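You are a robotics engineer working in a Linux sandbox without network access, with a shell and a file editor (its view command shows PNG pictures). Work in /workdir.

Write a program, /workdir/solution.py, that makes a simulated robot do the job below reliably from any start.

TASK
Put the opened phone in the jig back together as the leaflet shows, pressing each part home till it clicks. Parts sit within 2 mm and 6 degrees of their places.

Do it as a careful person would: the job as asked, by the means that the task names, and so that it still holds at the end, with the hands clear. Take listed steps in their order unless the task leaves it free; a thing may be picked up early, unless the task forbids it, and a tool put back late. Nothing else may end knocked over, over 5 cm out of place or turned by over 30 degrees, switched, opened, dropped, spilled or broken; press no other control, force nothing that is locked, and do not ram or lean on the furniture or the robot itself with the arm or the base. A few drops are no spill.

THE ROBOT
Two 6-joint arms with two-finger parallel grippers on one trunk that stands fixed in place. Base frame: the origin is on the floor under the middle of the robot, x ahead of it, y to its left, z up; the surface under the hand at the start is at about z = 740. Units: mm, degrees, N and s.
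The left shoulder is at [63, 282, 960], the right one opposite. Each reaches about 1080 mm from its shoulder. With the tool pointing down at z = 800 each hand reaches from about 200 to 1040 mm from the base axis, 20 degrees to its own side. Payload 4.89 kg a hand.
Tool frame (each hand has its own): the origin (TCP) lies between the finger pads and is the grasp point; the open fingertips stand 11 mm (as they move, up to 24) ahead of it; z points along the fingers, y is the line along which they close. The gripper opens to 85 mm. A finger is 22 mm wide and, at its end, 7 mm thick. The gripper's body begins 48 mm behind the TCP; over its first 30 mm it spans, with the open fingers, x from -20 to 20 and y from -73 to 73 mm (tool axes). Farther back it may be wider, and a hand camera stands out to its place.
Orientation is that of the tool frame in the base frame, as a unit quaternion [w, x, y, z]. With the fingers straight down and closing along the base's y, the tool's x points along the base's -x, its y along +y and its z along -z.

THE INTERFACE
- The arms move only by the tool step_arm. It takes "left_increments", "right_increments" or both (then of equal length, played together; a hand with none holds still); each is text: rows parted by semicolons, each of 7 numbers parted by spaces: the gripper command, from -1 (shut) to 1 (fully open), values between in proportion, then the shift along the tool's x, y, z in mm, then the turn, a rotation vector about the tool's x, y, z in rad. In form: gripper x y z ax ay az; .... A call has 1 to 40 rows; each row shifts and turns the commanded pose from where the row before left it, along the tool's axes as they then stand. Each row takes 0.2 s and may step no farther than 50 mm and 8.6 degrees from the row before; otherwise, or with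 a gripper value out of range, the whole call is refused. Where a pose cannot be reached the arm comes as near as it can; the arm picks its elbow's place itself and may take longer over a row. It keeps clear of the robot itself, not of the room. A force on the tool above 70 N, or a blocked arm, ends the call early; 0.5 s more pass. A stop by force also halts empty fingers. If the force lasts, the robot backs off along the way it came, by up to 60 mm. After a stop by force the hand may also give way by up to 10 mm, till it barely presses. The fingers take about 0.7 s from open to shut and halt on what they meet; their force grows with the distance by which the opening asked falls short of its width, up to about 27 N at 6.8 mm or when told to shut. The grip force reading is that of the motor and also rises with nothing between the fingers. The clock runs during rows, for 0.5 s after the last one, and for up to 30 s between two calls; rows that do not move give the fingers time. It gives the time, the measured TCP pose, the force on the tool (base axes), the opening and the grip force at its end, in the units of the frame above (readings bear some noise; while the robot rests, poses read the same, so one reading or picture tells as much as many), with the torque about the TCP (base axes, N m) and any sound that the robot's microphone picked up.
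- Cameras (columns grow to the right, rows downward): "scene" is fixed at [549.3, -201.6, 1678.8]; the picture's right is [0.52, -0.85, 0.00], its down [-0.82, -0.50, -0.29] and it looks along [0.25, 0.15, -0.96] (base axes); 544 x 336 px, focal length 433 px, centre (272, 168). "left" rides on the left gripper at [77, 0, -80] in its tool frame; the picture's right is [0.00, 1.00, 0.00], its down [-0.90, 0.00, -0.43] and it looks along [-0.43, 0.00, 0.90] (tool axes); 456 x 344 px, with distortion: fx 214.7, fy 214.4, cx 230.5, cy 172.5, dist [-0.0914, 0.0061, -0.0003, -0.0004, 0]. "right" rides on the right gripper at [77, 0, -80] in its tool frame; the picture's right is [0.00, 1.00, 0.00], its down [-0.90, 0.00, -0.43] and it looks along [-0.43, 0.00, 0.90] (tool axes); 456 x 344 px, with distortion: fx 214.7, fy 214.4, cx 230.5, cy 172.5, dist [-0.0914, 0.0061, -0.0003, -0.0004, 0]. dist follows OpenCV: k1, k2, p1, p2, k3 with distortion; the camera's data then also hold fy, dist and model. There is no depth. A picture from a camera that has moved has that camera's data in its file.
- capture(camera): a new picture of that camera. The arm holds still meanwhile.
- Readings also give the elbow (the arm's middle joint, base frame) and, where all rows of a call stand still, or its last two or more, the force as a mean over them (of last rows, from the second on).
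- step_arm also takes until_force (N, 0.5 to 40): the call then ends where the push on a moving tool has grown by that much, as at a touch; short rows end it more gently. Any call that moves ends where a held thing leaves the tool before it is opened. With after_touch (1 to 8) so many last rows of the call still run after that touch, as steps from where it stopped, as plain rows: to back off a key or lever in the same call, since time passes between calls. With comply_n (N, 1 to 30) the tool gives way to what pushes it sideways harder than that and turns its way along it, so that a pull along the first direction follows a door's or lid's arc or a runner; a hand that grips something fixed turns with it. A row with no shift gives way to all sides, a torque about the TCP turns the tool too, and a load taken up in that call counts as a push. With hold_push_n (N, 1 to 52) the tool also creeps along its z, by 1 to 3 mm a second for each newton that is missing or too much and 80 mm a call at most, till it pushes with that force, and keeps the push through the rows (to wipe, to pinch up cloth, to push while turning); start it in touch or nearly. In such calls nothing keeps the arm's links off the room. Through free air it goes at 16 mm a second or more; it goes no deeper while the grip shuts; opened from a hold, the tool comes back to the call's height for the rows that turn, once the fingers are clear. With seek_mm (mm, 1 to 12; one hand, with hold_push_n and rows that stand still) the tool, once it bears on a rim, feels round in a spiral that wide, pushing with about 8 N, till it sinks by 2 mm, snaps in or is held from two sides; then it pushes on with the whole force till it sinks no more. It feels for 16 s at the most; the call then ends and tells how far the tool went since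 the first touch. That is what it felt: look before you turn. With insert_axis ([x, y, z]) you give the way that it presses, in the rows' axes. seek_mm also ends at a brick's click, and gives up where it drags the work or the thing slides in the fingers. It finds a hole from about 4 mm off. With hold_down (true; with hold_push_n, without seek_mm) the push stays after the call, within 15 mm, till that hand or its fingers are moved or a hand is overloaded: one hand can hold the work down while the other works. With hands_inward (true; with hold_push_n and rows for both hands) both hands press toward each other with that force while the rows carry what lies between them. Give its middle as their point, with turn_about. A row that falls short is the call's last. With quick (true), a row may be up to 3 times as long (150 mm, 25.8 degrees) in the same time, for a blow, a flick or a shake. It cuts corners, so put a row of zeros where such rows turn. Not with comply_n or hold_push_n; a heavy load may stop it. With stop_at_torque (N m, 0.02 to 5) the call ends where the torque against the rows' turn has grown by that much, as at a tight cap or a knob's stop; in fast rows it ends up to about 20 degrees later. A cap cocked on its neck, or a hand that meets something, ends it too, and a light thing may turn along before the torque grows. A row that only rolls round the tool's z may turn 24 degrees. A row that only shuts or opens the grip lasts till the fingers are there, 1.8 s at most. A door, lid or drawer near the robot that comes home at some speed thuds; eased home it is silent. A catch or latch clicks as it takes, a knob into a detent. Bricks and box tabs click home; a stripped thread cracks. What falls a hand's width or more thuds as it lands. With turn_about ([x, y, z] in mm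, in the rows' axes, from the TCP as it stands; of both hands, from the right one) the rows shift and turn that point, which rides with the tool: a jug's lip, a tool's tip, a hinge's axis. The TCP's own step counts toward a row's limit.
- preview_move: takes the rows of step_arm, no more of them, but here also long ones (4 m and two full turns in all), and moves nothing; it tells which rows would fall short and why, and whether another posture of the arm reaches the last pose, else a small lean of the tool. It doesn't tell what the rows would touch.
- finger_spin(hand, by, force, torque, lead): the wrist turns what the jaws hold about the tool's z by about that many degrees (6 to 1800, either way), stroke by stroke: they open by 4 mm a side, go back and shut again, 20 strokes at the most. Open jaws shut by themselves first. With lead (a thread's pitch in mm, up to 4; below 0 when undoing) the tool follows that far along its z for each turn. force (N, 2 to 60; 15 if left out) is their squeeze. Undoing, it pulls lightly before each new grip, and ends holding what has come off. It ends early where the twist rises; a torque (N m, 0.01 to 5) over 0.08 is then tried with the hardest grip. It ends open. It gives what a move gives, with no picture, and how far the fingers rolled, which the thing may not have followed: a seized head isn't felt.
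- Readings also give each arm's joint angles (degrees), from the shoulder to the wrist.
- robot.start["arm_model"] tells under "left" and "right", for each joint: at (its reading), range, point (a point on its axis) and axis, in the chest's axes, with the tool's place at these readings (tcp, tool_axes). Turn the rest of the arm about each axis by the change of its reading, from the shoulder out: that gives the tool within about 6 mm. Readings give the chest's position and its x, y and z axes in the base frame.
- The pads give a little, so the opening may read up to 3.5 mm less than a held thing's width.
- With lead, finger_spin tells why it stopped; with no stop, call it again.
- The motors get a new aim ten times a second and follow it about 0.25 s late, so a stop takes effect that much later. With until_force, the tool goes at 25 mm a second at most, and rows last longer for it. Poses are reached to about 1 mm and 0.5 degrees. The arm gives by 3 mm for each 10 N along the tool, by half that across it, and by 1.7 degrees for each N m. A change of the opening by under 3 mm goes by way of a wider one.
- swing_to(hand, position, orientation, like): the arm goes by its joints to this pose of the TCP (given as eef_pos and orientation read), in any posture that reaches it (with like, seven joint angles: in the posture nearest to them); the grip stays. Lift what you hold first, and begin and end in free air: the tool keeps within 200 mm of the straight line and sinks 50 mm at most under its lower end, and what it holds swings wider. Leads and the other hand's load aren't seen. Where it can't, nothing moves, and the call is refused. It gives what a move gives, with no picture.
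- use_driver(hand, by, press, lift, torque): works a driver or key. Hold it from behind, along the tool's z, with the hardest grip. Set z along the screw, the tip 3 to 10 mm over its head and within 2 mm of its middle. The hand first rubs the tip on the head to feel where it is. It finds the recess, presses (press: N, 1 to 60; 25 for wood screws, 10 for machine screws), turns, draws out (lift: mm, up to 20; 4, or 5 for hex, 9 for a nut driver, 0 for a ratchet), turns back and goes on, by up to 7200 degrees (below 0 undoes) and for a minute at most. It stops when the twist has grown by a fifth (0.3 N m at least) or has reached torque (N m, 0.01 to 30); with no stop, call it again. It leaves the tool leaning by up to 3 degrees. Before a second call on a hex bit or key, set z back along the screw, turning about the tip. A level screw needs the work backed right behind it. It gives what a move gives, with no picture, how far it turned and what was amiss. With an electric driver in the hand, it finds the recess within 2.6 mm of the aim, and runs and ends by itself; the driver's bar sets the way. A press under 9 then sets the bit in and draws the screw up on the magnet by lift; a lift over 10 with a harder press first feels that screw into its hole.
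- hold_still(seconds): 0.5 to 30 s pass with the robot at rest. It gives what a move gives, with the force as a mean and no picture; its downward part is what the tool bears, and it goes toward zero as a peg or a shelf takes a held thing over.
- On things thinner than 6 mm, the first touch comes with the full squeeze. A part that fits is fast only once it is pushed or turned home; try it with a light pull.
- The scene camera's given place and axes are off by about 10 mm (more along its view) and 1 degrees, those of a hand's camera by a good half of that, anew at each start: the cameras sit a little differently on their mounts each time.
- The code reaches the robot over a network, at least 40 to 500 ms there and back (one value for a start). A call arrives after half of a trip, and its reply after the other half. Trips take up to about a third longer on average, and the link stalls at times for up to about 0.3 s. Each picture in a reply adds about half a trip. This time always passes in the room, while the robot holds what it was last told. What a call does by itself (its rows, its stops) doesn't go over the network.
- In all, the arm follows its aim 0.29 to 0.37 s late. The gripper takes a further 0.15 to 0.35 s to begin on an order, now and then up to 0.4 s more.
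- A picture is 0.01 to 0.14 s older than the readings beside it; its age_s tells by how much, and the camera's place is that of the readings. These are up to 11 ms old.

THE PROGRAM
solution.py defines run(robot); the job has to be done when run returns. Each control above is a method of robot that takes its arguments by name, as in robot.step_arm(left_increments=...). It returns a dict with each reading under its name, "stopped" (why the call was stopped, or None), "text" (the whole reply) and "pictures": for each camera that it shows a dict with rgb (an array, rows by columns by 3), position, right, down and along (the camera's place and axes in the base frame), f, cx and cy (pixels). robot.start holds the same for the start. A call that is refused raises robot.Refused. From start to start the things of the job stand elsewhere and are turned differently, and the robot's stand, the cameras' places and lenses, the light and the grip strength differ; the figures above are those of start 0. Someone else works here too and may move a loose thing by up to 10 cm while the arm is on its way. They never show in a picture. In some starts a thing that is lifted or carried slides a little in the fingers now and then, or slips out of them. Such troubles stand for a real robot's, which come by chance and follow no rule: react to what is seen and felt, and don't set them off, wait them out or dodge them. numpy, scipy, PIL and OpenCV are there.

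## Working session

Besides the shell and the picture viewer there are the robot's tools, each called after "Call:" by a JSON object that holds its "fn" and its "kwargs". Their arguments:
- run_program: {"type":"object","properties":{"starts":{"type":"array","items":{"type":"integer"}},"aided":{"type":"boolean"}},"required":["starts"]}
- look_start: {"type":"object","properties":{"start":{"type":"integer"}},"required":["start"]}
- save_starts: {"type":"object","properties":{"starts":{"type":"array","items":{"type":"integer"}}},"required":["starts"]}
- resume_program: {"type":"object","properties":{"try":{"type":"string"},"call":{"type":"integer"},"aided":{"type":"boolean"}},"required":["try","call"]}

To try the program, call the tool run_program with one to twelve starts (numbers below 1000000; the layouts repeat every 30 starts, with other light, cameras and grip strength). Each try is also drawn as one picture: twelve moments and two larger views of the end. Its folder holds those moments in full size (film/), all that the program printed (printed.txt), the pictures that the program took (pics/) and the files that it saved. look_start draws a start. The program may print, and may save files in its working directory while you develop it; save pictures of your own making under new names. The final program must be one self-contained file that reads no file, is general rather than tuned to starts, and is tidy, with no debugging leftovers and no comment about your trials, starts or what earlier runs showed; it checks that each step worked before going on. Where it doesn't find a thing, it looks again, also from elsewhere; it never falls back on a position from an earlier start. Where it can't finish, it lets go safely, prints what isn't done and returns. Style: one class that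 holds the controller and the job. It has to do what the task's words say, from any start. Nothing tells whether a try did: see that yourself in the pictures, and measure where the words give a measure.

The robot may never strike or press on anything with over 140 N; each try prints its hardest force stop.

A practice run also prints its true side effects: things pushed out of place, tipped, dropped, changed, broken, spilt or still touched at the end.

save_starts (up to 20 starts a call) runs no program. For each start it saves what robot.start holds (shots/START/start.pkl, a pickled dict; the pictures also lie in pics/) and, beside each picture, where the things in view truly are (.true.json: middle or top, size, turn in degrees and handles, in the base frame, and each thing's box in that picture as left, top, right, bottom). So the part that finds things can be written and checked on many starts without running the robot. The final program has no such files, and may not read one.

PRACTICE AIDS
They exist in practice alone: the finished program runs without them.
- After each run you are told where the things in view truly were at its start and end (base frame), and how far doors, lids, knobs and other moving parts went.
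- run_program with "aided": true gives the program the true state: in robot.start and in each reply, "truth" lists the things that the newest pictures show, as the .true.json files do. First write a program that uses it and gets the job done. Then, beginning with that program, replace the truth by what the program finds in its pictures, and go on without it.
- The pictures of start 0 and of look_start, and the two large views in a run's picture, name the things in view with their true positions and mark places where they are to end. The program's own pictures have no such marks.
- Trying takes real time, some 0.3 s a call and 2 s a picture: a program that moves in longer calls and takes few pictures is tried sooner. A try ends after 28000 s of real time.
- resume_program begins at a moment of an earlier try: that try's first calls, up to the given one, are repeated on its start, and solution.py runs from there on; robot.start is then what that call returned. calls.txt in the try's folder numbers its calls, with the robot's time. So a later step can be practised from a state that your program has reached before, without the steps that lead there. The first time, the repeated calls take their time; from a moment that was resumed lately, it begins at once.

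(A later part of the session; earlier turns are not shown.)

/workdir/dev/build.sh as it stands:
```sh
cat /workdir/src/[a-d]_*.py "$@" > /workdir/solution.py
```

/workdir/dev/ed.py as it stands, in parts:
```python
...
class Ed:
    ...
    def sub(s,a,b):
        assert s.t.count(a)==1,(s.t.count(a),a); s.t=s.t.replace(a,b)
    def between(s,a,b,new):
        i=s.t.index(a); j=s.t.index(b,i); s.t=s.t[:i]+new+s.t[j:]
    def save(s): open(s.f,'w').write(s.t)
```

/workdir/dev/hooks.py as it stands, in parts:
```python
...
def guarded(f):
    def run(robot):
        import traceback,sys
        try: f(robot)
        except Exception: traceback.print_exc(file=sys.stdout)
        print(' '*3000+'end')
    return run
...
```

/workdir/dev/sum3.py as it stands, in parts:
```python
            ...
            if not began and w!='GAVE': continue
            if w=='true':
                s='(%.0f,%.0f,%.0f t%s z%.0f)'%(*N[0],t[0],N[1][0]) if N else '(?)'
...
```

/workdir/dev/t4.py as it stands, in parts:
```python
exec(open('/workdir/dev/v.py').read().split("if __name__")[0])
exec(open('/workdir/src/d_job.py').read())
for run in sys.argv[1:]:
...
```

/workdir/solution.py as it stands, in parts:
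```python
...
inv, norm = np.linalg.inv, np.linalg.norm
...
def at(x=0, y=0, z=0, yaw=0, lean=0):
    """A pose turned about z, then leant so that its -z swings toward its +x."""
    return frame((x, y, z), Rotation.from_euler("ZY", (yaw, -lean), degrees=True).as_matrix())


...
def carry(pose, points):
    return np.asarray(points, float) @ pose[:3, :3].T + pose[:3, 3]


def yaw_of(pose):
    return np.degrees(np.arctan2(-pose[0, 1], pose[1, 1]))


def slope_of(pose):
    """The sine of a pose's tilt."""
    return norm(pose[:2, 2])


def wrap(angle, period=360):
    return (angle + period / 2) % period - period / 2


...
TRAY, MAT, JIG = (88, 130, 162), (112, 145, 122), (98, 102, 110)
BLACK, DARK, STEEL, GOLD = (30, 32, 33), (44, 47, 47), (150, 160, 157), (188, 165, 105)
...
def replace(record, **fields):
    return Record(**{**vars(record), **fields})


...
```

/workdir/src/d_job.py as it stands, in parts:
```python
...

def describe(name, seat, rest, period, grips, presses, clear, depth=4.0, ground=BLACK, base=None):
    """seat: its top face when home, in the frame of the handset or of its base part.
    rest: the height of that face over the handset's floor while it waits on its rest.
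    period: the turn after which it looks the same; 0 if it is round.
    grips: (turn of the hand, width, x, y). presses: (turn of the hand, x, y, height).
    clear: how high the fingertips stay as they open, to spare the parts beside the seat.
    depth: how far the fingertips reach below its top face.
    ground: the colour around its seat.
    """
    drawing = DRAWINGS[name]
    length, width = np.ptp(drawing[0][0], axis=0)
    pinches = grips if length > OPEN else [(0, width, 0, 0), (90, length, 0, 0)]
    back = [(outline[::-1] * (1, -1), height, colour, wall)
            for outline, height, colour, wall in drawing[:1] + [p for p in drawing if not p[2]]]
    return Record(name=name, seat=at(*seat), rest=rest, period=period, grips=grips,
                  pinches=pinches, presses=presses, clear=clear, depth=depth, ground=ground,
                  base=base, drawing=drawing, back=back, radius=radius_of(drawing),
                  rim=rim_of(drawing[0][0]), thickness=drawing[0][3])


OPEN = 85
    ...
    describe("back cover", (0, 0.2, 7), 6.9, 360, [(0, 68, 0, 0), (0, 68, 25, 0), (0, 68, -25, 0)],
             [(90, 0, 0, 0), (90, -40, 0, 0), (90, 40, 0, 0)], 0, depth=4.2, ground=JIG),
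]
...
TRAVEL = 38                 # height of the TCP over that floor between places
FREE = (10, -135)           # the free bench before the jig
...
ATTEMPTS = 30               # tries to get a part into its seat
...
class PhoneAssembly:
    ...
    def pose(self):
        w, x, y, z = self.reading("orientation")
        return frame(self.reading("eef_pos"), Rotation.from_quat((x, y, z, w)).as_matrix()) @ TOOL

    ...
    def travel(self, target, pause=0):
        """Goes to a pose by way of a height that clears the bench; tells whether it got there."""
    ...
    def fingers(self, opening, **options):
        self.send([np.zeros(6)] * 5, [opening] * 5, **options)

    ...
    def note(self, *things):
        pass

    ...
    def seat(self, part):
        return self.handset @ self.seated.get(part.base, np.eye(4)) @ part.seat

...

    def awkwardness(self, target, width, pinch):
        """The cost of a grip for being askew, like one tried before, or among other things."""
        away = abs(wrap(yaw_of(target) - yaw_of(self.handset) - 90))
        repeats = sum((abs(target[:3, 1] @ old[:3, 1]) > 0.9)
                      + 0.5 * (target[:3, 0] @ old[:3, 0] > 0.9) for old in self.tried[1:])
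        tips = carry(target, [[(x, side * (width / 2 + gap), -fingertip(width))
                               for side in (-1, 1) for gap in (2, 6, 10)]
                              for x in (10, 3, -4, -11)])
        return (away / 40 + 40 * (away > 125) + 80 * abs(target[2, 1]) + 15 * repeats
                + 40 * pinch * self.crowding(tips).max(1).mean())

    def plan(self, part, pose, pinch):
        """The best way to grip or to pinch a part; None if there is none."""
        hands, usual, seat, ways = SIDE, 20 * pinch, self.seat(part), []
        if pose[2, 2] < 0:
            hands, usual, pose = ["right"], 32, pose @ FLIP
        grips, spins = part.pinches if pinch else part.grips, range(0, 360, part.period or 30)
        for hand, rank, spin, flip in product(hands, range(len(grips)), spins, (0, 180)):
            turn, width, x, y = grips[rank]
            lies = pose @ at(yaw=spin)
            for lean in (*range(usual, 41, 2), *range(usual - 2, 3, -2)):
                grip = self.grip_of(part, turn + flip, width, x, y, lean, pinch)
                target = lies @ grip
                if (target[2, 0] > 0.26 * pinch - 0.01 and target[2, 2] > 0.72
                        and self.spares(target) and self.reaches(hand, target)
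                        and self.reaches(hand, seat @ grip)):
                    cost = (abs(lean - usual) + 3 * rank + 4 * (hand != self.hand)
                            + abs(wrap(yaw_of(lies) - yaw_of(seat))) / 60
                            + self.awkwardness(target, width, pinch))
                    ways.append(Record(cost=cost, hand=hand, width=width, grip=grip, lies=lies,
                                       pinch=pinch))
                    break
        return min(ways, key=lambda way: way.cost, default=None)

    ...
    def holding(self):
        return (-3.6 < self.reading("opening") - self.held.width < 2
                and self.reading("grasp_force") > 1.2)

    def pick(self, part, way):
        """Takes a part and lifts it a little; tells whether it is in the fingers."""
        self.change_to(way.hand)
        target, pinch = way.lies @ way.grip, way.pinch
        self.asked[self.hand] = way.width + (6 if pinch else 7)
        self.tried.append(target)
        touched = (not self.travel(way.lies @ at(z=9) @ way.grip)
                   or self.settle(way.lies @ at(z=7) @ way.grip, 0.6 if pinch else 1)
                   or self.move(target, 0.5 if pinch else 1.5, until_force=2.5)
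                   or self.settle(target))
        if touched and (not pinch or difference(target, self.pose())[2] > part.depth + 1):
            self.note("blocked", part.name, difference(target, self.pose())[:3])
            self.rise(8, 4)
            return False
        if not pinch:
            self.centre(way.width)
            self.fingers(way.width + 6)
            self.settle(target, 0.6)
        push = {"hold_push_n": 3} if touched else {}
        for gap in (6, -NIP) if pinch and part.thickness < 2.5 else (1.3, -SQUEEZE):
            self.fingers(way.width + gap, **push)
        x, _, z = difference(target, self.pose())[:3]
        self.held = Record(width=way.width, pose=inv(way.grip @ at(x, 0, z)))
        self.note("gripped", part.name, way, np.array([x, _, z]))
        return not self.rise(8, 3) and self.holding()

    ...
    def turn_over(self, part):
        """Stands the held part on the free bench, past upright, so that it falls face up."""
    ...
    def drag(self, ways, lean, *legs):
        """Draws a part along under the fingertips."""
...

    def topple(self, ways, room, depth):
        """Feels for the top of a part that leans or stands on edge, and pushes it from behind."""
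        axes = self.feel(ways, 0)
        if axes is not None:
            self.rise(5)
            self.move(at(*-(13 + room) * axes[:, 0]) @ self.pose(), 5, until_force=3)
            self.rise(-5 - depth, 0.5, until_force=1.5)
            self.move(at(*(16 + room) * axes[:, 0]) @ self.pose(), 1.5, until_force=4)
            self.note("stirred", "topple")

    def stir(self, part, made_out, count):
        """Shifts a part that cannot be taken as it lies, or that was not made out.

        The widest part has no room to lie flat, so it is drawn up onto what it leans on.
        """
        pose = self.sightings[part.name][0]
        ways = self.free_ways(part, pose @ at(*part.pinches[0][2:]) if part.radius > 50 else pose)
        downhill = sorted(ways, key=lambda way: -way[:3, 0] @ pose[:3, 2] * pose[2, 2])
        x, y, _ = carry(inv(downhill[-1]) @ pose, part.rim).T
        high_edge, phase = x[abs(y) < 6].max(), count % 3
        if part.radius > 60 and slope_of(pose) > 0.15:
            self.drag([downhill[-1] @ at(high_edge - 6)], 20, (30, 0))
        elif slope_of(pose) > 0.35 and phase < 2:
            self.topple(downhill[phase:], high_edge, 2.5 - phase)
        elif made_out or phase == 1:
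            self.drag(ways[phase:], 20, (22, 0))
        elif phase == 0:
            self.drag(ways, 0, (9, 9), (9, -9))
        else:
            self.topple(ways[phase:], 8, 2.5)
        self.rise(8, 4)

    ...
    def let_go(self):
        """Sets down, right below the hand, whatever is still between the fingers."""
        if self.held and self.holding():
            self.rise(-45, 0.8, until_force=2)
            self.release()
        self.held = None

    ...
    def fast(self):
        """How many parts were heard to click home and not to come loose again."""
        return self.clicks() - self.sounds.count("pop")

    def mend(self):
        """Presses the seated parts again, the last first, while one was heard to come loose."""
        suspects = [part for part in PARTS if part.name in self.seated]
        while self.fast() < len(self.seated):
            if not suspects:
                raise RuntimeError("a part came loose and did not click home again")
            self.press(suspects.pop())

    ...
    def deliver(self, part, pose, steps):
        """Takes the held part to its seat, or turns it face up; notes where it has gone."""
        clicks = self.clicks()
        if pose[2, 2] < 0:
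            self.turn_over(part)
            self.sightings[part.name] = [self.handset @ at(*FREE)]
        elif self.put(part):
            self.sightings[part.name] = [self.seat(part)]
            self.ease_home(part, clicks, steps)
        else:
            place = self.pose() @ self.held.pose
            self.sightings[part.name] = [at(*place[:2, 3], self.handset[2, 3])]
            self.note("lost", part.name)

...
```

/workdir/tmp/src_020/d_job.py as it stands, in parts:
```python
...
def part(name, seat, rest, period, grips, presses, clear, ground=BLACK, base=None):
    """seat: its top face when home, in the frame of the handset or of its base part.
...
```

```bash
cd /workdir; python3 dev/sum3.py 028,029,030 "back cover" | cut -c1-230; python3 dev/sum3.py 028 battery "main board" | cut -c1-200
```

```text
/workdir/runs/028_start7 tion.py", line 1116, in send
    r=super().send(*a,**k)
  File "solution.py", line 552, in send
    self.reply = self.listen(self.robot.step_arm(**increments, **options))
                             ~~~~~~~~~~~~~~~~~~~^^^^^^^^^^^^^^^^^^^^^^^^^
           ~~~~~~~~~~~~^^
Refused: row 1 steps farther than a row can; nothing moved
end
back cover
  10 mG(-1,10,-1 t3 z2)cEG>iPPPSiPP*Ppopi ok*Ppop*PpopPPPPPP*PpopPPPPPPPPPP FAIL again
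  11 mG(-4,13,0 t4 z1)cEG>i*Pi ok
  12 mG(-17,57,3 t16 z-13)cEG>i*Pi ok
  13 //m(t7 z-4)EG(1,42,-0 t20 z-13)cEBxEBxESTIR(t19 z-12)EBx(0,42,-0 t19 z-12)EBxESTIREBx(0,42,-0 t19 z-13)EBxESTIR FAIL home
  14 mG(8,84,2 t21 z-13)cEBxEBxESTIREBxEBxESTIREBxEBxESTIR FAIL home
  15 mG(25,79,-2 t9 z-3)cEG>i*Pi ok
  4  mG(-9,104,2 t20 z-13)cEG>i*Pi ok
  5  mG(-0,30,2 t10 z-3)cEG>i*Pi ok
  6  //m(t9 z-5)EG(5,42,-5 t19 z-13)cEGx(6,41,-3 t20 z-13)EBxESTIR(t19 z-12)EGx(5,42,-1 t21 z-13)EBxESTIR(t19 z-12)EBx(5,42,-1 t19 z-12)EBx(4,43,-1 t21 z-13)ESTIR FAIL home
  8  mG(-10,88,3 t23 z-13)cEBxEBxESTIREBxEBxESTIREGx(-9,89,3 t23 z-13)ESTOPPEDGx(-10,85,3 t22 z-13)ESTIR FAIL home
  9  mG(7,87,-1 t21 z-13)cEBxEBxESTIREBxEBxESTIREBx(8,89,0 t21 z-13)EBxESTIR FAIL home
  12 
  13 
  14 
  15 
  16 mG(-2,70,2 t14 z-13)cEG>i*Pi ok
  18 
  4  
  6  
  8  
  9  
  1  mG(27,112,1 t0 z3)cEG>i*Pi ok
  10 mG(1,117,0 t0 z3)cEG>i*Pi ok
  11 mG(-33,88,-1 t5 z1)cEG>i*Pi ok
  17 mG(81,151,3 t0 z3)EG>i*Pi ok
  19 mG(6,102,-3 t25 z-13)cEG(-3,50,0 t28 z3)popc(t16 z-13)EBx(0,52,0 t16 z-13)EBxESTIREBx(-1,51,1 t16 z-13)EBxESTIR(t17 z-13)EG>i*Pi okPPPPPPPPPPPPPPP FAIL again
  2  (t16 z-14)ed//.EG(17,93,9 t15 z-14)cEG>i*Pi ok
  20 mG(-3,41,4 t14 z-8)cEBx(-3,42,3 t20 z-13)EBxESTIR(t1 z3)EG>i*Pi ok
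  3  mG(-42,102,7 t0 z3)cEG>i*Pi ok
  5  mG(18,135,2 t0 z3)cEG>i*Pi ok
  7  mG(-1,-0,0 t0 z4)cEi*Pi ok
27 of 310
/workdir/runs/028_start7 tion.py", line 1116, in send
    r=super().send(*a,**k)
  File "solution.py", line 552, in send
    self.reply = self.listen(self.robot.step_arm(**increments, **options))
                             ~~~~~~~~~~~~~~~~~~~^^^^^^^^^^^^^^^^^^^^^^^^^
           ~~~~~~~~~~~~^^
Refused: row 1 steps farther than a row can; nothing moved
end
main board
  10 mG(-82,-21,47 t9 z-8)cEG>i*Pi ok
  11 mG(-181,-133,94 t0 z0)cEG>i*Pi ok
  12 mG(-101,-44,54 t5 z-16)cEG>i*Pi ok
  13 mG(-102,-17,38 t8 z-13)cEG>i*Pi ok
  14 mG(-101,-58,66 t5 z-16)cEG>i*Pi ok
  15 mG(-28,-13,14 t0 z4)cEG>i*Pi ok
  4  mG(-156,-20,41 t17 z-14)cEG>i*Pi ok
  5  mG(-33,-14,16 t0 z4)cEG>i*Pi ok
  6  mG(-139,-22,67 t7 z-16)cEBxEG>i*Pi ok
  7  mG(-188,-38,83 t14 z-8)cEG>i*Pi ok
  8  mG(-101,-17,28 t10 z-13)cEG>i*Pi ok
  9  mG(-28,-2,8 t0 z4)cEG>i*Pi ok
battery
  10 
  11 mG(32,-13,10 t2 z4)cEG>i*Pi ok
  12 mG(139,-39,108 t8 z-13)cEG>i*Pi ok
  13 mG(115,-48,-80 t0 z-13)cEGxEG>popi*Pi okPPP*P
  14 
  15 mG(38,-18,-24 t3 z4)cEG>i*Pi ok
  4  
  5  mG(104,-45,87 t17 z-13)cEGSTOPPED(49,-20,29 t4 z4)cEG>i*Pi ok
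  6  
  8  
  9  mG(96,-45,-55 t20 z-13)cEG>i*Pi ok
14 of 150
```

```bash
cd /workdir; for d in runs/02[345]_* runs/03[46]_*; do grep -A1 "== back cover" $d/printed.txt | tail -1 | sed 's/.*g[0-9] \[//; s/\].*//' | awk -v s=${d##*start} '{printf "%d:(%.0f,%.0f,%.0f) \n", s%30,$1,$2,$4}'; done | sort -n | awk -F: '!s[$1]++' | tr -d '\n'; echo; grep -n "step_arm\|capture" runs/036_start55/calls.txt | awk '$2>1003 && $2<1040' | tr '\n' ';' | cut -c1-1200
```

```text
0:(13,124,9) 1:(28,120,1) 2:(41,117,-7) 3:(-47,113,7) 4:(-9,133,4) 5:(18,145,2) 6:(-9,111,3) 8:(-13,110,8) 9:(8,117,-0) 10:(-0,130,-0) 11:(-39,104,-1) 12:(-56,144,1) 13:(-5,109,3) 14:(12,110,7) 15:(30,101,-1) 16:(0,0,6) 17:(86,157,2) 18:(-4,109,2) 19:(6,125,-2) 20:(-15,111,3) 21:(30,123,8) 22:(-13,121,-4) 23:(-27,126,11) 24:(-19,123,-7) 25:(0,0,2) 26:(14,138,25) 27:(4,137,0) 28:(-35,137,-5) 29:(37,112,-19) 
626:626 1003.1 s step_arm;627:627 1003.3 s capture;628:628 1009.5 s step_arm;629:629 1011.0 s step_arm;630:630 1012.3 s step_arm;631:631 1014.1 s step_arm;632:632 1016.4 s step_arm;633:633 1018.7 s step_arm;634:634 1020.8 s step_arm;635:635 1023.0 s step_arm;636:636 1025.3 s step_arm;637:637 1025.5 s capture;638:638 1027.1 s step_arm;639:639 1028.4 s step_arm;640:640 1029.9 s step_arm;641:641 1030.0 s capture;642:642 1031.0 s step_arm;643:643 1035.5 s step_arm;
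```

```bash
cd /workdir; python3 - <<'EOF'
import sys; sys.path.insert(0,'dev')
from ed import Ed
e=Ed('src/d_job.py')
e.sub('''    pinches = grips if length > OPEN else [(0, width, 0, 0), (90, length, 0, 0)]
''','''    pinches = [(0, width, 0, 0), (90, length, 0, 0)]
    if length > OPEN:
        pinches = grips + [(0, width, x, 0) for x in ends]
''')
e.sub('''def describe(name, seat, rest, period, grips, presses, clear, depth=4.0, ground=BLACK, base=None):''',
'''def describe(name, seat, rest, period, grips, presses, clear, depth=4.0, ground=BLACK, base=None,
             ends=()):''')
e.sub('''    ground: the colour around its seat.
''','''    ground: the colour around its seat.
    ends: where else a long part can be pinched when its middle lies hemmed in.
''')
e.sub('''[(90, 0, 0, 0), (90, -40, 0, 0), (90, 40, 0, 0)], 0, depth=4.2, ground=JIG),''',
'''[(90, 0, 0, 0), (90, -40, 0, 0), (90, 40, 0, 0)], 0, depth=4.2, ground=JIG,
             ends=(54, -54)),''')
e.between('''    def awkwardness(''','''        tips = carry(''','''    def awkwardness(self, target, spot, width, pinch):
        """The cost of a grip for being askew, like one tried before, or among other things."""
        away = abs(wrap(yaw_of(target) - yaw_of(self.handset) - 90))
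        repeats = sum((abs(target[:3, 1] @ old[:3, 1]) > 0.9)
                      + 0.5 * (target[:3, 0] @ old[:3, 0] > 0.9)
                      for old, old_spot in self.tried[1:] if abs(spot - old_spot) < 27)
''')
e.sub('self.awkwardness(target, width, pinch))','self.awkwardness(target, x, width, pinch))')
e.sub('''                                       pinch=pinch))''','''                                       spot=x, pinch=pinch))''')
e.sub('self.tried.append(target)','self.tried.append((target, way.spot))')
e.sub('''        The widest part has no room to lie flat, so it is drawn up onto what it leans on.
''','''        The widest part fills the room beside the jig: it is drawn up onto what it leans on, or
        pushed along until its end stands out.
''')
e.sub('''        if part.radius > 60 and slope_of(pose) > 0.15:
            self.drag([downhill[-1] @ at(high_edge - 6)], 20, (30, 0))
''','''        if part.radius > 60 and slope_of(pose) > 0.15 and phase != 1:
            self.drag([downhill[-1] @ at(high_edge - 6)], 20, (30, 0))
        elif part.radius > 60:
            inward = pose[:3, 0] @ (self.handset - pose)[:3, 3] > 0
            outward = at(*ways[0][:3, 3], yaw_of(pose) + 180 * inward)
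            self.shove([outward @ at(24 - part.rim[:, 0].max())], 24, 3)
''')
e.t=e.t.replace('self.topple(','self.shove(').replace('def topple(','def shove(').replace('"topple"','"shove"')
e.sub('''"""Feels for the top of a part that leans or stands on edge, and pushes it from behind."""''','''"""Feels for the top of a part and pushes it from behind; one on edge topples."""''')
# set aside + mend first
e.sub('''        """Takes the held part to its seat, or turns it face up; notes where it has gone."""
        clicks = self.clicks()
        if pose[2, 2] < 0:
            self.turn_over(part)
            self.sightings[part.name] = [self.handset @ at(*FREE)]
''','''        """Takes the held part to its seat and notes where it has gone.

        It goes to the free bench instead if it is face down, or if another part has come loose.
        """
        clicks, free = self.clicks(), self.handset @ at(*FREE)
        self.sightings[part.name] = [free]
        if pose[2, 2] < 0:
            self.turn_over(part)
        elif self.fast() < len(self.seated):
            self.travel(at(z=20) @ free @ inv(self.held.pose))
            self.let_go()
            self.mend()
''')
e.save()
EOF
cat > dev/x13.py <<'EOF'
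class Y(Logged):
    """drop the back cover in the gap again and again"""
    n=0
    def assemble(self,part):
        if part.name!='back cover': return
        super().assemble(part)
    def put(self,part):
        if self.n>=NDROPS: return super().put(part)
        rest=inv(self.handset)@self.before.rest; y=self.rng.uniform(50,max(70,rest[1,3]-35)); s=y/rest[1,3]
        T=self.handset@at(rest[0,3]*s,y,0,yaw_of(rest)*s)@inv(self.held.pose); T[2,3]=self.handset[2,3]+TRAVEL
        if not(self.travel(T,pause=2) and self.holding()): return False
        self.note('over',part.name); self.n+=1; print('  DROP',self.n,'t',self.reply['time_s'])
        self.fingers(self.held.width+10); self.tried=self.tried[:1]; return False
def run(robot):
    j=Y(robot); j.rng=np.random.default_rng(int(abs(robot.start['left_eef_pos'][0])*10)); j.run()
run=guarded(run)
NDROPS=4; ATTEMPTS=22
EOF
sed -i "s/if w=='true':/if w=='DROP': o.append(' | ')\n            if w=='true':/" dev/sum3.py
sh dev/build.sh dev/hooks.py dev/x13.py; python3 -c "exec(open('solution.py').read())"; cat dev/t22.py | head -30
```

```text
exec(open('/workdir/dev/rep.py').read())
import json
H=at(742.55,-49.65,753,-45)
def marg(pose,sl=0.5):
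    _,y,z=carry(inv(H)@pose,HAND).T; return (y-sl*(z-BENCH)).max()
for s in range(30):
    T={}
    for f in glob.glob(f'/workdir/shots/{s}/pics/*.true.json'):
        for t in json.load(open(f))['things']: T[t['name']]=t
    j=PhoneAssembly(Record(start=pickle.load(open(f'/workdir/shots/{s}/start.pkl','rb')))); j.handset=H; j.mounts={'right':1}
    j.before=Record(clutter=np.zeros((5,5)))
    got=[]; j.travel=lambda p,pause=0: got.append(p); j.picture=lambda:1
    L=T.get('phone leaflet'); out=''
    if L: L=at(*L['centre'][:2],753,L['yaw']); out='foot %s'%carry(inv(H)@L,[(x,-96.5,0) for x in(-210,0,210)])[:,1].round()
    def real(pose):
        if L is None: return 0
        x,y,z=carry(inv(L)@pose,HAND).T; return (y+96.5-0.506*(z-BENCH))[abs(x)<230].max(initial=-99)
    for p in PARTS:
        t=T.get(TRUE.get(p.name,p.name))
        if not t: continue
        pose=at(*t['centre'][:2],753+p.rest,t['yaw']); got.clear(); j.before.rest=pose
        for turn in(30,-30): j.view_of(p,pose,turn)
        assert j.look(pose,45,215,20); got.pop()
        w=j.plan(p,pose,False)
        if w is None: out+=' | NO WAY '+p.name; continue
        a=max(map(marg,got)); b=marg(w.lies@w.grip)
        if max(a,b)>192 or len(got)<2: out+=' | %s v%.0f(%.0f) g%.0f(%.0f) %s'%(p.name,a,max(map(real,got)),b,real(w.lies@w.grip),w.hand[0]+str(len(got)))
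    print(s,out)
```

Call:
{"fn": "run_program", "kwargs": {"starts": [55,4,5,12,27,23,14,9], "aided": true}}

```text
start 55: the program ran to its end; ended at 670 s after 348 calls; force stops 0; side effects: none; picture: runs/037_start55/film.png
truly, at the start (base frame, mm): earpiece middle [703.0, 121.0, 755.0], turned -42.0 degrees; green port board middle [955.0, -189.0, 755.0], turned -49.0 degrees; blue main board middle [589.0, 94.0, 754.0], turned 48.0 degrees; large shield can middle [619.0, 22.0, 753.0], turned -42.0 degrees; small shield can middle [659.0, 69.0, 753.0], turned -42.0 degrees; large camera middle [698.0, 209.0, 755.0], turned -42.0 degrees; sim card middle [1018.0, -137.0, 753.0], turned -49.0 degrees; grey camera cover middle [649.0, 164.0, 752.0], turned -42.0 degrees; black loudspeaker middle [915.0, -144.0, 753.0], turned -49.0 degrees; orange-tipped battery middle [872.0, -221.0, 756.0], turned 131.0 degrees; teal back cover middle [874.0, 22.0, 758.0], turned -47.0 degrees; blue parts rest middle [647.0, 120.0, 746.0], turned -42.0 degrees; open handset middle [742.0, -50.0, 754.0], turned -45.0 degrees
truly, at the end (base frame, mm): earpiece middle [703.0, 121.0, 755.0], turned -42.0 degrees; green port board middle [962.0, -200.0, 755.0], turned -49.0 degrees; blue main board middle [589.0, 94.0, 754.0], turned 48.0 degrees; large shield can middle [619.0, 22.0, 753.0], turned -42.0 degrees; small shield can middle [659.0, 69.0, 753.0], turned -42.0 degrees; sim card middle [1024.0, -147.0, 753.0], turned -49.0 degrees; grey camera cover middle [649.0, 164.0, 752.0], turned -42.0 degrees; black loudspeaker middle [923.0, -154.0, 753.0], turned -49.0 degrees; orange-tipped battery middle [879.0, -230.0, 756.0], turned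 130.0 degrees; teal back cover middle [742.0, -49.0, 758.0], turned -45.0 degrees
                                                                                                                                                                                                                                                                                                                                                                                                                                                                                                                                                                                                                                                                                                                                                                                                                                                                                                                                                                                                                                                                                                                                                                                                                                                                                                                                                                                                                                                                                                                                                                                                                                                                                                                                                                                                                                                                                                                                                                                                                                                                                                                                                                                                                                                                                                                                                                                                             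                                                                                                                                                                                   end

start 4: the program ran to its end; ended at 657 s after 375 calls; force stops 0; side effects: none; picture: runs/037_start4/film.png
truly, at the start (base frame, mm): earpiece middle [650.0, 111.0, 755.0], turned -60.0 degrees; green port board middle [942.0, -193.0, 755.0], turned -53.0 degrees; blue main board middle [533.0, 119.0, 754.0], turned 30.0 degrees; large shield can middle [540.0, 42.0, 753.0], turned -60.0 degrees; small shield can middle [592.0, 75.0, 753.0], turned -60.0 degrees; large camera middle [672.0, 196.0, 755.0], turned -60.0 degrees; sim card middle [1009.0, -145.0, 753.0], turned -53.0 degrees; grey camera cover middle [612.0, 168.0, 752.0], turned -60.0 degrees; black loudspeaker middle [906.0, -145.0, 753.0], turned -53.0 degrees; orange-tipped battery middle [857.0, -218.0, 756.0], turned 127.0 degrees; teal back cover middle [830.0, 51.0, 758.0], turned -41.0 degrees; blue parts rest middle [597.0, 126.0, 746.0], turned -60.0 degrees; open handset middle [742.0, -50.0, 754.0], turned -45.0 degrees; blue parts rest middle [830.0, 51.0, 749.0], turned -41.0 degrees
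truly, at the end (base frame, mm): earpiece middle [650.0, 111.0, 755.0], turned -60.0 degrees; green port board middle [942.0, -193.0, 755.0], turned -53.0 degrees; blue main board middle [533.0, 119.0, 754.0], turned 30.0 degrees; large shield can middle [540.0, 42.0, 753.0], turned -60.0 degrees; small shield can middle [592.0, 75.0, 753.0], turned -60.0 degrees; large camera middle [672.0, 196.0, 755.0], turned -60.0 degrees; sim card middle [1009.0, -145.0, 753.0], turned -53.0 degrees; grey camera cover middle [612.0, 168.0, 752.0], turned -60.0 degrees; black loudspeaker middle [906.0, -145.0, 753.0], turned -53.0 degrees; orange-tipped battery middle [857.0, -218.0, 756.0], turned 127.0 degrees; teal back cover middle [743.0, -49.0, 758.0], turned -45.0 degrees
                                                                                                                                                                                                                                                                                                                                                                                                                                                                                                                                                                                                                                                                                                                                                                                                                                                                                                                                                                                                                                                                                                                                                                                                                                                                                                                                                                                                                                                                                                                                                                                                                                                                                   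                                                                                                                                                                                                                                                                                                                                                                                                                                                                                                                                                                                                                                                                                                                                                                                                                                                                                                             end

start 5: the program ran to its end; ended at 412 s after 238 calls; force stops 0; side effects: none; picture: runs/037_start5/film.png
truly, at the start (base frame, mm): earpiece middle [597.0, 72.0, 755.0], turned -29.0 degrees; green port board middle [901.0, -211.0, 755.0], turned -49.0 degrees; blue main board middle [493.0, 19.0, 754.0], turned 61.0 degrees; large shield can middle [538.0, -44.0, 753.0], turned -29.0 degrees; small shield can middle [566.0, 12.0, 753.0], turned -29.0 degrees; large camera middle [573.0, 156.0, 755.0], turned -29.0 degrees; sim card middle [964.0, -159.0, 753.0], turned -49.0 degrees; grey camera cover middle [536.0, 101.0, 752.0], turned -29.0 degrees; black loudspeaker middle [861.0, -165.0, 753.0], turned -49.0 degrees; orange-tipped battery middle [818.0, -242.0, 756.0], turned 131.0 degrees; teal back cover middle [858.0, 39.0, 758.0], turned -43.0 degrees;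 blue parts rest middle [544.0, 58.0, 746.0], turned -29.0 degrees; phone leaflet middle [945.0, 188.0, 873.0], turned -43.0 degrees; blue parts rest middle [882.0, -187.0, 746.0], turned -49.0 degrees; open handset middle [742.0, -50.0, 754.0], turned -45.0 degrees; charger board middle [967.0, -313.0, 757.0], turned -45.0 degrees
truly, at the end (base frame, mm): green port board middle [901.0, -211.0, 755.0], turned -49.0 degrees; blue main board middle [493.0, 19.0, 754.0], turned 61.0 degrees; large shield can middle [538.0, -44.0, 753.0], turned -29.0 degrees; small shield can middle [566.0, 12.0, 753.0], turned -29.0 degrees; sim card middle [964.0, -159.0, 753.0], turned -49.0 degrees; grey camera cover middle [536.0, 101.0, 752.0], turned -29.0 degrees; black loudspeaker middle [861.0, -165.0, 753.0], turned -49.0 degrees; orange-tipped battery middle [818.0, -242.0, 756.0], turned 131.0 degrees; teal back cover middle [742.0, -49.0, 758.0], turned -45.0 degrees
                                                                                                                                                                                                                                                                                                                                                                                                                                                                                                                                                                                                                                                                                                                                                                                                                                                                                                                                                                                                                                                                                                                                                                                                                                                                                                                                                                                                                                                                    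                                                                                                                                                                                                                                                                                                                                                                                                                                                                                                                                                                                                                                                                                                                                                                                                                                                                                                                                                                                                                                                                                                                            end

start 12: the program ran to its end; ended at 798 s after 412 calls; force stops 0; side effects: none; picture: runs/037_start12/film.png
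truly, at the start (base frame, mm): earpiece middle [608.0, 86.0, 755.0], turned -25.0 degrees; green port board middle [924.0, -213.0, 755.0], turned -50.0 degrees; blue main board middle [507.0, 27.0, 754.0], turned 65.0 degrees; large shield can middle [556.0, -33.0, 753.0], turned -25.0 degrees; small shield can middle [581.0, 24.0, 753.0], turned -25.0 degrees; large camera middle [578.0, 169.0, 755.0], turned -25.0 degrees; sim card middle [988.0, -161.0, 753.0], turned -50.0 degrees; grey camera cover middle [545.0, 112.0, 752.0], turned -25.0 degrees; black loudspeaker middle [886.0, -167.0, 753.0], turned -50.0 degrees; orange-tipped battery middle [842.0, -243.0, 756.0], turned 130.0 degrees; teal back cover middle [804.0, 93.0, 758.0], turned -44.0 degrees; blue parts rest middle [804.0, 93.0, 749.0], turned -44.0 degrees; phone leaflet middle [980.0, 157.0, 873.0], turned -45.0 degrees; open handset middle [742.0, -49.0, 754.0], turned -45.0 degrees; blue parts rest middle [556.0, 69.0, 746.0], turned -25.0 degrees
truly, at the end (base frame, mm): earpiece middle [608.0, 86.0, 755.0], turned -25.0 degrees; green port board middle [924.0, -213.0, 755.0], turned -50.0 degrees; blue main board middle [507.0, 27.0, 754.0], turned 65.0 degrees; large shield can middle [556.0, -33.0, 753.0], turned -25.0 degrees; small shield can middle [581.0, 24.0, 753.0], turned -25.0 degrees; large camera middle [578.0, 169.0, 755.0], turned -25.0 degrees; sim card middle [988.0, -161.0, 753.0], turned -50.0 degrees; grey camera cover middle [545.0, 112.0, 752.0], turned -25.0 degrees; black loudspeaker middle [886.0, -167.0, 753.0], turned -50.0 degrees; orange-tipped battery middle [842.0, -243.0, 756.0], turned 130.0 degrees; teal back cover middle [751.0, 62.0, 745.0],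 turned -47.0 degrees
                                                                                                                                                                                                                                                                                                                                                                                                                                                                                                                                                                                                                                                                                                                                                                                                                                                                                                                                                                                                                                                                                                                                                                                                                                                                                                                                                                                                                                                                                                                                                                                                                                                                                                                                                                                                                                                                                                                                                                                                                                                                                                                                                                                                                                                                                                                                                                                                                                                                          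                                                                                                                      end

start 27: the program ran to its end; ended at 642 s after 330 calls; force stops 0; side effects: none; picture: runs/037_start27/film.png
truly, at the start (base frame, mm): earpiece middle [618.0, 61.0, 755.0], turned -65.0 degrees; green port board middle [894.0, -212.0, 755.0], turned -58.0 degrees; blue main board middle [503.0, 81.0, 754.0], turned 25.0 degrees; large shield can middle [502.0, 4.0, 753.0], turned -65.0 degrees; small shield can middle [557.0, 31.0, 753.0], turned -65.0 degrees; large camera middle [649.0, 144.0, 755.0], turned -65.0 degrees; sim card middle [964.0, -170.0, 753.0], turned -58.0 degrees; grey camera cover middle [586.0, 122.0, 752.0], turned -65.0 degrees; black loudspeaker middle [862.0, -161.0, 753.0], turned -58.0 degrees; orange-tipped battery middle [808.0, -231.0, 756.0], turned 122.0 degrees; teal back cover middle [842.0, 45.0, 758.0], turned -45.0 degrees; blue parts rest middle [567.0, 82.0, 746.0], turned -65.0 degrees; open handset middle [742.0, -50.0, 754.0], turned -45.0 degrees; blue parts rest middle [842.0, 45.0, 749.0], turned -45.0 degrees; blue parts rest middle [880.0, -186.0, 746.0], turned -58.0 degrees
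truly, at the end (base frame, mm): earpiece middle [618.0, 61.0, 755.0], turned -65.0 degrees; green port board middle [894.0, -212.0, 755.0], turned -58.0 degrees; blue main board middle [503.0, 81.0, 754.0], turned 25.0 degrees; large shield can middle [502.0, 4.0, 753.0], turned -65.0 degrees; small shield can middle [557.0, 31.0, 753.0], turned -65.0 degrees; large camera middle [649.0, 144.0, 755.0], turned -65.0 degrees; sim card middle [964.0, -170.0, 753.0], turned -58.0 degrees; grey camera cover middle [586.0, 122.0, 752.0], turned -65.0 degrees; black loudspeaker middle [862.0, -161.0, 753.0], turned -58.0 degrees; orange-tipped battery middle [808.0, -231.0, 756.0], turned 122.0 degrees; teal back cover middle [742.0, -49.0, 758.0], turned -46.0 degrees
                                                                                                                                                                                                                                                                                                                                                                                                                                                                                                                                                                                                                                                                                                                                                                                                                                                                                                                                                                                                                                                                                                                                                                                                                                                                                                                                                                                                                                                                                                                                                                                                                                                                                       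                                                                                                                                                                                                                                                                                                                                                                                                                                                                                                                                                                                                                                                                                                                                                                                                                                                                                                         end

start 23: the program ran to its end; ended at 333 s after 205 calls; force stops 0; side effects: none; picture: runs/037_start23/film.png
truly, at the start (base frame, mm): green port board middle [898.0, -224.0, 755.0], turned -52.0 degrees; blue main board middle [510.0, 78.0, 754.0], turned 40.0 degrees; large shield can middle [529.0, 3.0, 753.0], turned -50.0 degrees; small shield can middle [575.0, 44.0, 753.0], turned -50.0 degrees; sim card middle [963.0, -174.0, 753.0], turned -52.0 degrees; grey camera cover middle [579.0, 139.0, 752.0], turned -50.0 degrees; black loudspeaker middle [860.0, -176.0, 753.0], turned -52.0 degrees; orange-tipped battery middle [814.0, -251.0, 756.0], turned 128.0 degrees; teal back cover middle [813.0, 59.0, 758.0], turned -34.0 degrees; blue parts rest middle [881.0, -199.0, 746.0], turned -52.0 degrees; open handset middle [742.0, -50.0, 754.0], turned -45.0 degrees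; blue parts rest middle [571.0, 96.0, 746.0], turned -50.0 degrees; charger board middle [967.0, -313.0, 757.0], turned -45.0 degrees; level display middle [996.0, -362.0, 756.0], turned -45.0 degrees
truly, at the end (base frame, mm): green port board middle [898.0, -224.0, 755.0], turned -52.0 degrees; blue main board middle [510.0, 78.0, 754.0], turned 40.0 degrees; large shield can middle [529.0, 3.0, 753.0], turned -50.0 degrees; small shield can middle [575.0, 44.0, 753.0], turned -50.0 degrees; sim card middle [963.0, -174.0, 753.0], turned -52.0 degrees; grey camera cover middle [579.0, 139.0, 752.0], turned -50.0 degrees; black loudspeaker middle [860.0, -176.0, 753.0], turned -52.0 degrees; orange-tipped battery middle [814.0, -251.0, 756.0], turned 128.0 degrees; teal back cover middle [742.0, -49.0, 758.0], turned -45.0 degrees
                                                                                                                                                                                                                                                                                                                                                                                                                                                                                                                                                                                                                                                                                                                                                                                                                                                                                                                                                                                                                                                                                                                                                                                                                                                                                                                                                                                                                                                                                                                                                                                                          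                                                                                                                                                                                                                                                                                                                                                                                                                                                                                                                                                                                                                                                                                                                                                                                                                                                                                                                                                                                      end

start 14: the program ran to its end; ended at 277 s after 178 calls; force stops 0; side effects: none; picture: runs/037_start14/film.png
truly, at the start (base frame, mm): earpiece middle [617.0, 60.0, 755.0], turned -33.0 degrees; small camera middle [643.0, 107.0, 755.0], turned -33.0 degrees; green port board middle [885.0, -213.0, 755.0], turned -52.0 degrees; blue main board middle [509.0, 15.0, 754.0], turned 57.0 degrees; large shield can middle [549.0, -51.0, 753.0], turned -33.0 degrees; small shield can middle [581.0, 2.0, 753.0], turned -33.0 degrees; large camera middle [599.0, 146.0, 755.0], turned -33.0 degrees; sim card middle [951.0, -164.0, 753.0], turned -52.0 degrees; grey camera cover middle [558.0, 93.0, 752.0], turned -33.0 degrees; black loudspeaker middle [849.0, -166.0, 753.0], turned -52.0 degrees; orange-tipped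 battery middle [802.0, -240.0, 756.0], turned 128.0 degrees; teal back cover middle [829.0, 20.0, 758.0], turned -38.0 degrees; blue parts rest middle [563.0, 50.0, 746.0], turned -33.0 degrees; blue parts rest middle [869.0, -188.0, 746.0], turned -52.0 degrees; open handset middle [742.0, -50.0, 754.0], turned -45.0 degrees; charger board middle [967.0, -313.0, 757.0], turned -45.0 degrees
truly, at the end (base frame, mm): green port board middle [885.0, -213.0, 755.0], turned -52.0 degrees; blue main board middle [509.0, 15.0, 754.0], turned 57.0 degrees; large shield can middle [549.0, -51.0, 753.0], turned -33.0 degrees; small shield can middle [581.0, 2.0, 753.0], turned -33.0 degrees; large camera middle [599.0, 146.0, 755.0], turned -33.0 degrees; sim card middle [951.0, -164.0, 753.0], turned -52.0 degrees; grey camera cover middle [558.0, 93.0, 752.0], turned -33.0 degrees; black loudspeaker middle [849.0, -166.0, 753.0], turned -52.0 degrees; orange-tipped battery middle [802.0, -240.0, 756.0], turned 128.0 degrees; teal back cover middle [742.0, -50.0, 758.0], turned -45.0 degrees
                                                                                                                                                                                                                                                                                                                                                                                                                                                                                                                                                                                                                                                                                                                                                                                                                                                                                                                                                                                                                                                                                                                                                                                                                                                                                                                                       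                                                                                                                                                                                                                                                                                                                                                                                                                                                                                                                                                                                                                                                                                                                                                                                                                                                                                                                                                                                                                                                                                                                                                                                                                                                         end

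start 9: the program ran to its end; ended at 414 s after 204 calls; force stops 0; side effects: none; picture: runs/037_start9/film.png
truly, at the start (base frame, mm): earpiece middle [667.0, 116.0, 755.0], turned -63.0 degrees; green port board middle [901.0, -227.0, 755.0], turned -33.0 degrees; blue main board middle [551.0, 131.0, 754.0], turned 27.0 degrees; large shield can middle [553.0, 53.0, 753.0], turned -63.0 degrees; small shield can middle [607.0, 84.0, 753.0], turned -63.0 degrees; large camera middle [694.0, 200.0, 755.0], turned -63.0 degrees; sim card middle [947.0, -159.0, 753.0], turned -33.0 degrees; grey camera cover middle [632.0, 175.0, 752.0], turned -63.0 degrees; black loudspeaker middle [851.0, -194.0, 753.0], turned -33.0 degrees; orange-tipped battery middle [831.0, -280.0, 756.0], turned 147.0 degrees; teal back cover middle [831.0, 28.0, 758.0], turned -45.0 degrees; open handset middle [742.0, -50.0, 754.0], turned -45.0 degrees; blue parts rest middle [615.0, 135.0, 746.0], turned -63.0 degrees; blue parts rest middle [877.0, -209.0, 746.0], turned -33.0 degrees; blue parts rest middle [831.0, 28.0, 749.0], turned -45.0 degrees
truly, at the end (base frame, mm): green port board middle [901.0, -227.0, 755.0], turned -33.0 degrees; blue main board middle [551.0, 131.0, 754.0], turned 27.0 degrees; large shield can middle [553.0, 53.0, 753.0], turned -63.0 degrees; small shield can middle [607.0, 84.0, 753.0], turned -63.0 degrees; sim card middle [947.0, -159.0, 753.0], turned -33.0 degrees; grey camera cover middle [632.0, 175.0, 752.0], turned -63.0 degrees; black loudspeaker middle [851.0, -194.0, 753.0], turned -33.0 degrees; orange-tipped battery middle [831.0, -280.0, 756.0], turned 147.0 degrees; teal back cover middle [743.0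, -49.0, 758.0], turned -45.0 degrees
                                                                                                                                                                                                                                                                                                                                                                                                                                                                                                                                                                                                                                                                                                                                                                                                                                                                                                                                                                                                                                                                                                                                                                                                                                                                                                                                                                                                                                                                                                                                                                                                                                                                                                                                                                                                                                                                                                                                                                                                                                                                                                                                                                                                                                                                                                                                                                                                                                                          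                                                                                                                                      end
```

```bash
cd /workdir; python3 dev/sum3.py 037 | cut -c1-700; grep -v '^ *$' runs/037_start12/printed.txt | cut -c1-150 | grep -v "changed\|^      true" | tail -75
```

```text
back cover
  12 mG> | (-33,77,-0 t4 z-8)EBxEBxESTIREBx(-72,77,-0 t4 z-8)EBxESTIR(t6 z-13)EG> | (-31,74,-0 t8 z-8)EBx(-31,74,1 t8 z-8)EBxESTIR(t12 z-13)EBx(-70,73,1 t12 z-13)EBxESTIREGx(-67,68,-1 t12 z-13)EBxESTIR(t8 z-13)EG> | (-26,72,-0 t8 z-8)EG> | (-34,83,1 t4 z-13)EBxEBxESTIRNot
  14 mG> | (7,62,3 t2 z4)EG> | (7,68,3 t2 z4)EG> | (7,75,2 t4 z1)EG> | (7,53,3 t1 z5)EG>i*Pi ok
  23 mG> | (-16,80,4 t8 z-3)EG> | (-16,73,7 t6 z-4)EG> | (-19,87,3 t16 z-13)EBxEBxESTIREG> | (-17,85,9 t8 z-3)EG>i*Pi ok
  27 mG> | (3,92,-0 t16 z-13)EBxEBxESTIR(t18 z-13)EG> | (2,83,-0 t6 z-13)EBxEBxESTIR(t4 z-13)EBx(41,83,-0 t4 z-13)EG> | (2,99,-1 t17 z-13)EG> | (3,84,-0 t6 z-13)EBxEBxESTIR(t4 z-13)EBx(42,83,-0 t4 z-13)EG>i*Pi ok
  4  mG> | (-6,63,2 t10 z-8)EBxEG> | (-4,64,4 t10 z-8)EBxEBxESTIR(t15 z-13)EGx(-3,62,5 t15 z-13)EBxESTIR(t16 z-13)EG(2,92,4 t17 z-13)EBxEG> | (-5,85,3 t16 z-13)EBxEBxESTIR(t17 z-13)EG> | (-3,70,2 t8 z-8)EBxEG>i*Pi ok
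  5  mG> | (13,102,1 t16 z-13)EG> | (7,59,-2 t15 z-13)EG> | (13,99,-1 t16 z-13)EG> | (11,82,1 t4 z-13)EBxEBxESTIREG>i*Pi ok
  55 mG> | (26,89,-4 t4 z-13)EBxEBxESTIREBx(64,87,-4 t4 z-13)EBxESTIREBx(101,84,-4 t4 z-13)EG> | (31,103,-4 t17 z-13)EG> | (28,95,-3 t16 z-13)EBxEBxESTIR(t17 z-13)EG> | (30,102,-5 t16 z-13)EG>i*Pi ok
  9  mG> | (6,77,0 t8 z-3)EG> | (5,68,0 t3 z3)EG> | (3,55,0 t11 z-8)EBxEBxESTIREG> | (3,71,0 t4 z1)EG>i*Pi ok
0 of 8
  gripped right 68 yaw -44 lean 0 [-0.25  0.29 -0.05] op 67.9 8.0 true [-0.52 -0.01 -0.31] tilt 0 z [3. 8.]
  over [-32.64  76.28  20.3    0.28] low 23.0 op 67.9/7.9 true [-0.19  0.14 -0.33] tilt 1 z [23. 29.]
  DROP 1 t 93.2
  LOST at [-33.11  76.89  39.69  -0.24] 78.7 0.0
  examined m1.39 L0.91 tilt 4 [-33.28  76.74  -2.36  -0.14] true [ 0.45 -0.09  0.08] tilt 4 z [-8.  2.]
  blocked back cover [2.5  0.18 6.77]
  MISSED at [-31.91  78.38  28.09  -0.4 ] 74.3 0.0
  examined m1.38 L0.90 tilt 4 [-33.27  76.88  -2.36  -0.13] true [ 0.45 -0.22  0.07] tilt 4 z [-8.  2.]
  blocked back cover [2.32 0.17 7.29]
  MISSED at [-88.97  79.64  28.49 179.8 ] 74.6 0.1
  examined m1.40 L0.89 tilt 4 [-33.39  76.79  -2.31  -0.08] true [ 0.56 -0.14  0.02] tilt 4 z [-8.  2.]
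  stirring 0 [  12.21   76.78   22.89 -179.83] f [-0.1, 0.0, 0.4] 
  stirred shove [   8.54   76.22   19.29 -179.83] f [0.3, -0.5, -0.5] 
  examined m1.38 L0.84 tilt 4 [-73.13  76.27  -2.25   0.15] true [ 0.7   0.43 -0.23] tilt 4 z [-8.  2.]
  blocked back cover [ 2.6  -0.94  6.49]
  MISSED at [ -21.23   78.44   28.09 -179.77] 74.4 0.1
  examined m1.37 L0.90 tilt 4 [-73.18  76.41  -2.39   0.22] true [ 0.75  0.28 -0.28] tilt 4 z [-8.  2.]
  blocked back cover [2.02 0.33 6.63]
  MISSED at [ -74.27   77.36   27.49 -179.9 ] 74.3 0.0
  examined m1.34 L0.90 tilt 4 [-73.08  76.29  -2.34   0.11] true [ 0.65  0.4  -0.18] tilt 4 z [-8.  2.]
  stirring 0 [-27.81  76.96  22.99 179.76] f [0.2, 0.3, 0.7] 
  stirred shove [-30.5   77.1   18.89 179.76] f [-0.2, -0.2, -0.1] 
  examined m1.38 L0.84 tilt 6 [-112.8    76.61   -2.22   -0.12] true [ 0.7   0.1  -0.04] tilt 6 z [-13.   6.]
  gripped right 68.0 yaw -45 lean 20 [ 0.33  0.13 -0.14] op 68.0 7.1 true [ 0.72 -0.28 -0.27] tilt 5 z [-13.   6.]
  over [-30.3   74.45  15.87  -0.02] low 18.8 op 68.0/7.4 true [ 1.01 -0.17 -0.04] tilt 0 z [19. 25.]
  DROP 2 t 332.5
  LOST at [-82.54  74.75  38.19  -0.06] 79.0 0.1
  examined m1.36 L0.82 tilt 8 [-31.48  74.06  -0.1    0.63] true [ 0.06 -0.15 -0.66] tilt 8 z [-8.  6.]
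  blocked back cover [ 1.16 -0.35  5.92]
  MISSED at [-30.99  76.89  29.29   0.93] 74.3 0.0
  examined m1.37 L0.84 tilt 8 [-31.42  73.93  -0.21   0.54] true [ 0.   -0.05  0.42] tilt 8 z [-8.  6.]
  blocked back cover [1.78 0.56 5.89]
  MISSED at [ -87.14   76.67   28.69 -179.66] 74.4 0.0
  examined m1.36 L0.83 tilt 8 [-31.57  73.98  -0.02   0.63] true [ 0.15 -0.08  0.33] tilt 8 z [-8.  6.]
  stirring 0 [  13.84   74.58   23.49 -179.11] f [0.1, 0.9, 1.5] 
  stirred shove [  10.87   75.01   20.79 -179.11] f [-0.1, -0.5, -0.4] 
  examined m1.32 L0.79 tilt 11 [-70.59  72.94  -2.62   1.38] true [ 0.29  0.22 -0.44] tilt 12 z [-13.   6.]
  blocked back cover [ 4.12 -0.78 10.97]
  MISSED at [-14.09  79.21  31.89   1.18] 74.2 0.1
  examined m1.32 L0.83 tilt 11 [-70.54  73.31  -2.68   1.76] true [ 0.23 -0.15 -0.76] tilt 12 z [-13.   6.]
  blocked back cover [ 4.69  0.33 11.95]
  MISSED at [ -72.64   78.28   33.19 -177.99] 74.2 0.1
  examined m1.27 L0.82 tilt 11 [-70.63  73.28  -2.67   1.66] true [ 0.32 -0.13 -0.69] tilt 12 z [-13.   6.]
  stirring 20 [-64.11  47.09  30.89 104.71] f [0.5, 0.1, 0.7] 
  stirred drag [-57.28  22.54  27.49 104.77] f [1.2, 1.6, 4.5] 
  examined m1.15 L0.81 tilt 8 [-68.06  70.84  -3.19   3.74] true [ 0.38 -3.29 -3.7 ] tilt 12 z [-13.   5.]
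  gripped right 68.0 yaw -41 lean 20 [1.42 0.31 3.94] op 65.0 1.4 true [ 1.14 -2.85 -4.6 ] tilt 12 z [-13.   6.]
  MISSED at [-120.52   70.48   22.69    3.54] 64.3 0.0
  examined m1.17 L0.81 tilt 10 [-67.22  71.39  -3.15   2.03] true [ 0.33 -3.24 -3.03] tilt 12 z [-13.   6.]
  blocked back cover [3.49 0.18 9.79]
  MISSED at [ -13.6    77.72   29.69 -178.14] 74.6 0.0
  examined m1.21 L0.80 tilt 9 [-67.29  71.29  -3.07   2.12] true [ 0.4  -3.13 -3.13] tilt 12 z [-13.   6.]
  stirring 0 [ -21.45   72.71   22.19 -178.38] f [0.0, 1.1, 0.0] 
  stirred shove [ -25.34   72.08   18.69 -178.38] f [-0.2, -0.6, -0.8] 
  examined m1.36 L0.86 tilt 8 [-107.15   66.81   -2.36    1.75] true [ 0.74  0.03 -0.21] tilt 8 z [-13.   7.]
  gripped right 68 yaw 137 lean 20 [-1.4  -0.45  0.78] op 68.0 8.2 true [ 0.79 -0.51 -1.44] tilt 7 z [-13.   7.]
  over [-27.55  73.07  13.77   0.03] low 16.7 op 68.0/8.1 true [ 1.08 -0.2  -1.09] tilt 2 z [16. 24.]
  DROP 3 t 657.8
  LOST at [ -52.7    73.17   35.99 -179.98] 78.9 0.1
  examined m1.35 L0.83 tilt 8 [-26.6   72.4    0.19  -0.15] true [0.84 0.11 0.09] tilt 8 z [-8.  7.]
  gripped right 68 yaw -45 lean 20 [0.82 0.12 1.26] op 68.1 7.5 true [0.92 0.07 0.43] tilt 8 z [-8.  7.]
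  over [-33.38  82.51  14.93   0.54] low 19.2 op 68.1/8.6 true [-0.15  0.27  0.4 ] tilt 0 z [18. 23.]
  DROP 4 t 693.1
  LOST at [-31.48  82.76  38.59   0.52] 78.8 0.0
  examined m1.41 L0.89 tilt 4 [-33.56  82.51  -6.98   0.73] true [0.04 0.39 0.18] tilt 4 z [-13.  -2.]
  blocked back cover [ 3.81 -0.78  8.75]
  MISSED at [-32.19  80.5   25.89   0.87] 74.6 0.0
  examined m1.41 L0.89 tilt 4 [-33.33  82.64  -6.84   0.65] true [-0.19  0.25  0.25] tilt 4 z [-13.  -2.]
  blocked back cover [ 4.37 -0.33 10.88]
  MISSED at [ -88.62   80.27   27.69 -179.4 ] 74.4 0.1
  examined m1.39 L0.89 tilt 5 [-33.45  82.57  -6.85   0.65] true [-0.07  0.32  0.25] tilt 4 z [-13.  -2.]
  stirring 0 [  12.64   82.86   18.19 -179.21] f [0.3, 0.9, -0.1] 
  stirred shove [   8.97   82.44   13.69 -179.21] f [0.4, -0.5, 0.1] 
Not done: the back cover did not click home. Still to be fitted: small camera, earpiece, port board, coin motor, main board, small can, large can, lar
                                                                                                                                                      
```

```bash
cd /workdir; python3 - <<'EOF'
import sys; sys.path.insert(0,'dev')
from ed import Ed
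e=Ed('src/d_job.py')
e.sub('if abs(spot - old_spot) < 27)','if norm(spot - old_spot) < 27)')
e.sub('''            lies = pose @ at(yaw=spin)
''','''            lies = pose @ at(yaw=spin)
            spot = carry(lies, (x, y, 0))
''')
e.sub('self.awkwardness(target, x, width, pinch))','self.awkwardness(target, spot, width, pinch))')
e.sub('spot=x, pinch=pinch','spot=spot, pinch=pinch')
e.save()
EOF
cat > dev/cfg.py <<'EOF'
ATTEMPTS=14
SEED=2; FLIPS=False; SKIP=(); DROPS=('main board','camera cover','loudspeaker','battery','back cover')
EOF
sh dev/build.sh dev/hooks.py dev/x10.py dev/cfg.py; python3 -c "exec(open('solution.py').read())"; rm -rf tmp/src_038; cp -r src tmp/src_038
```

```text
(no output)
```

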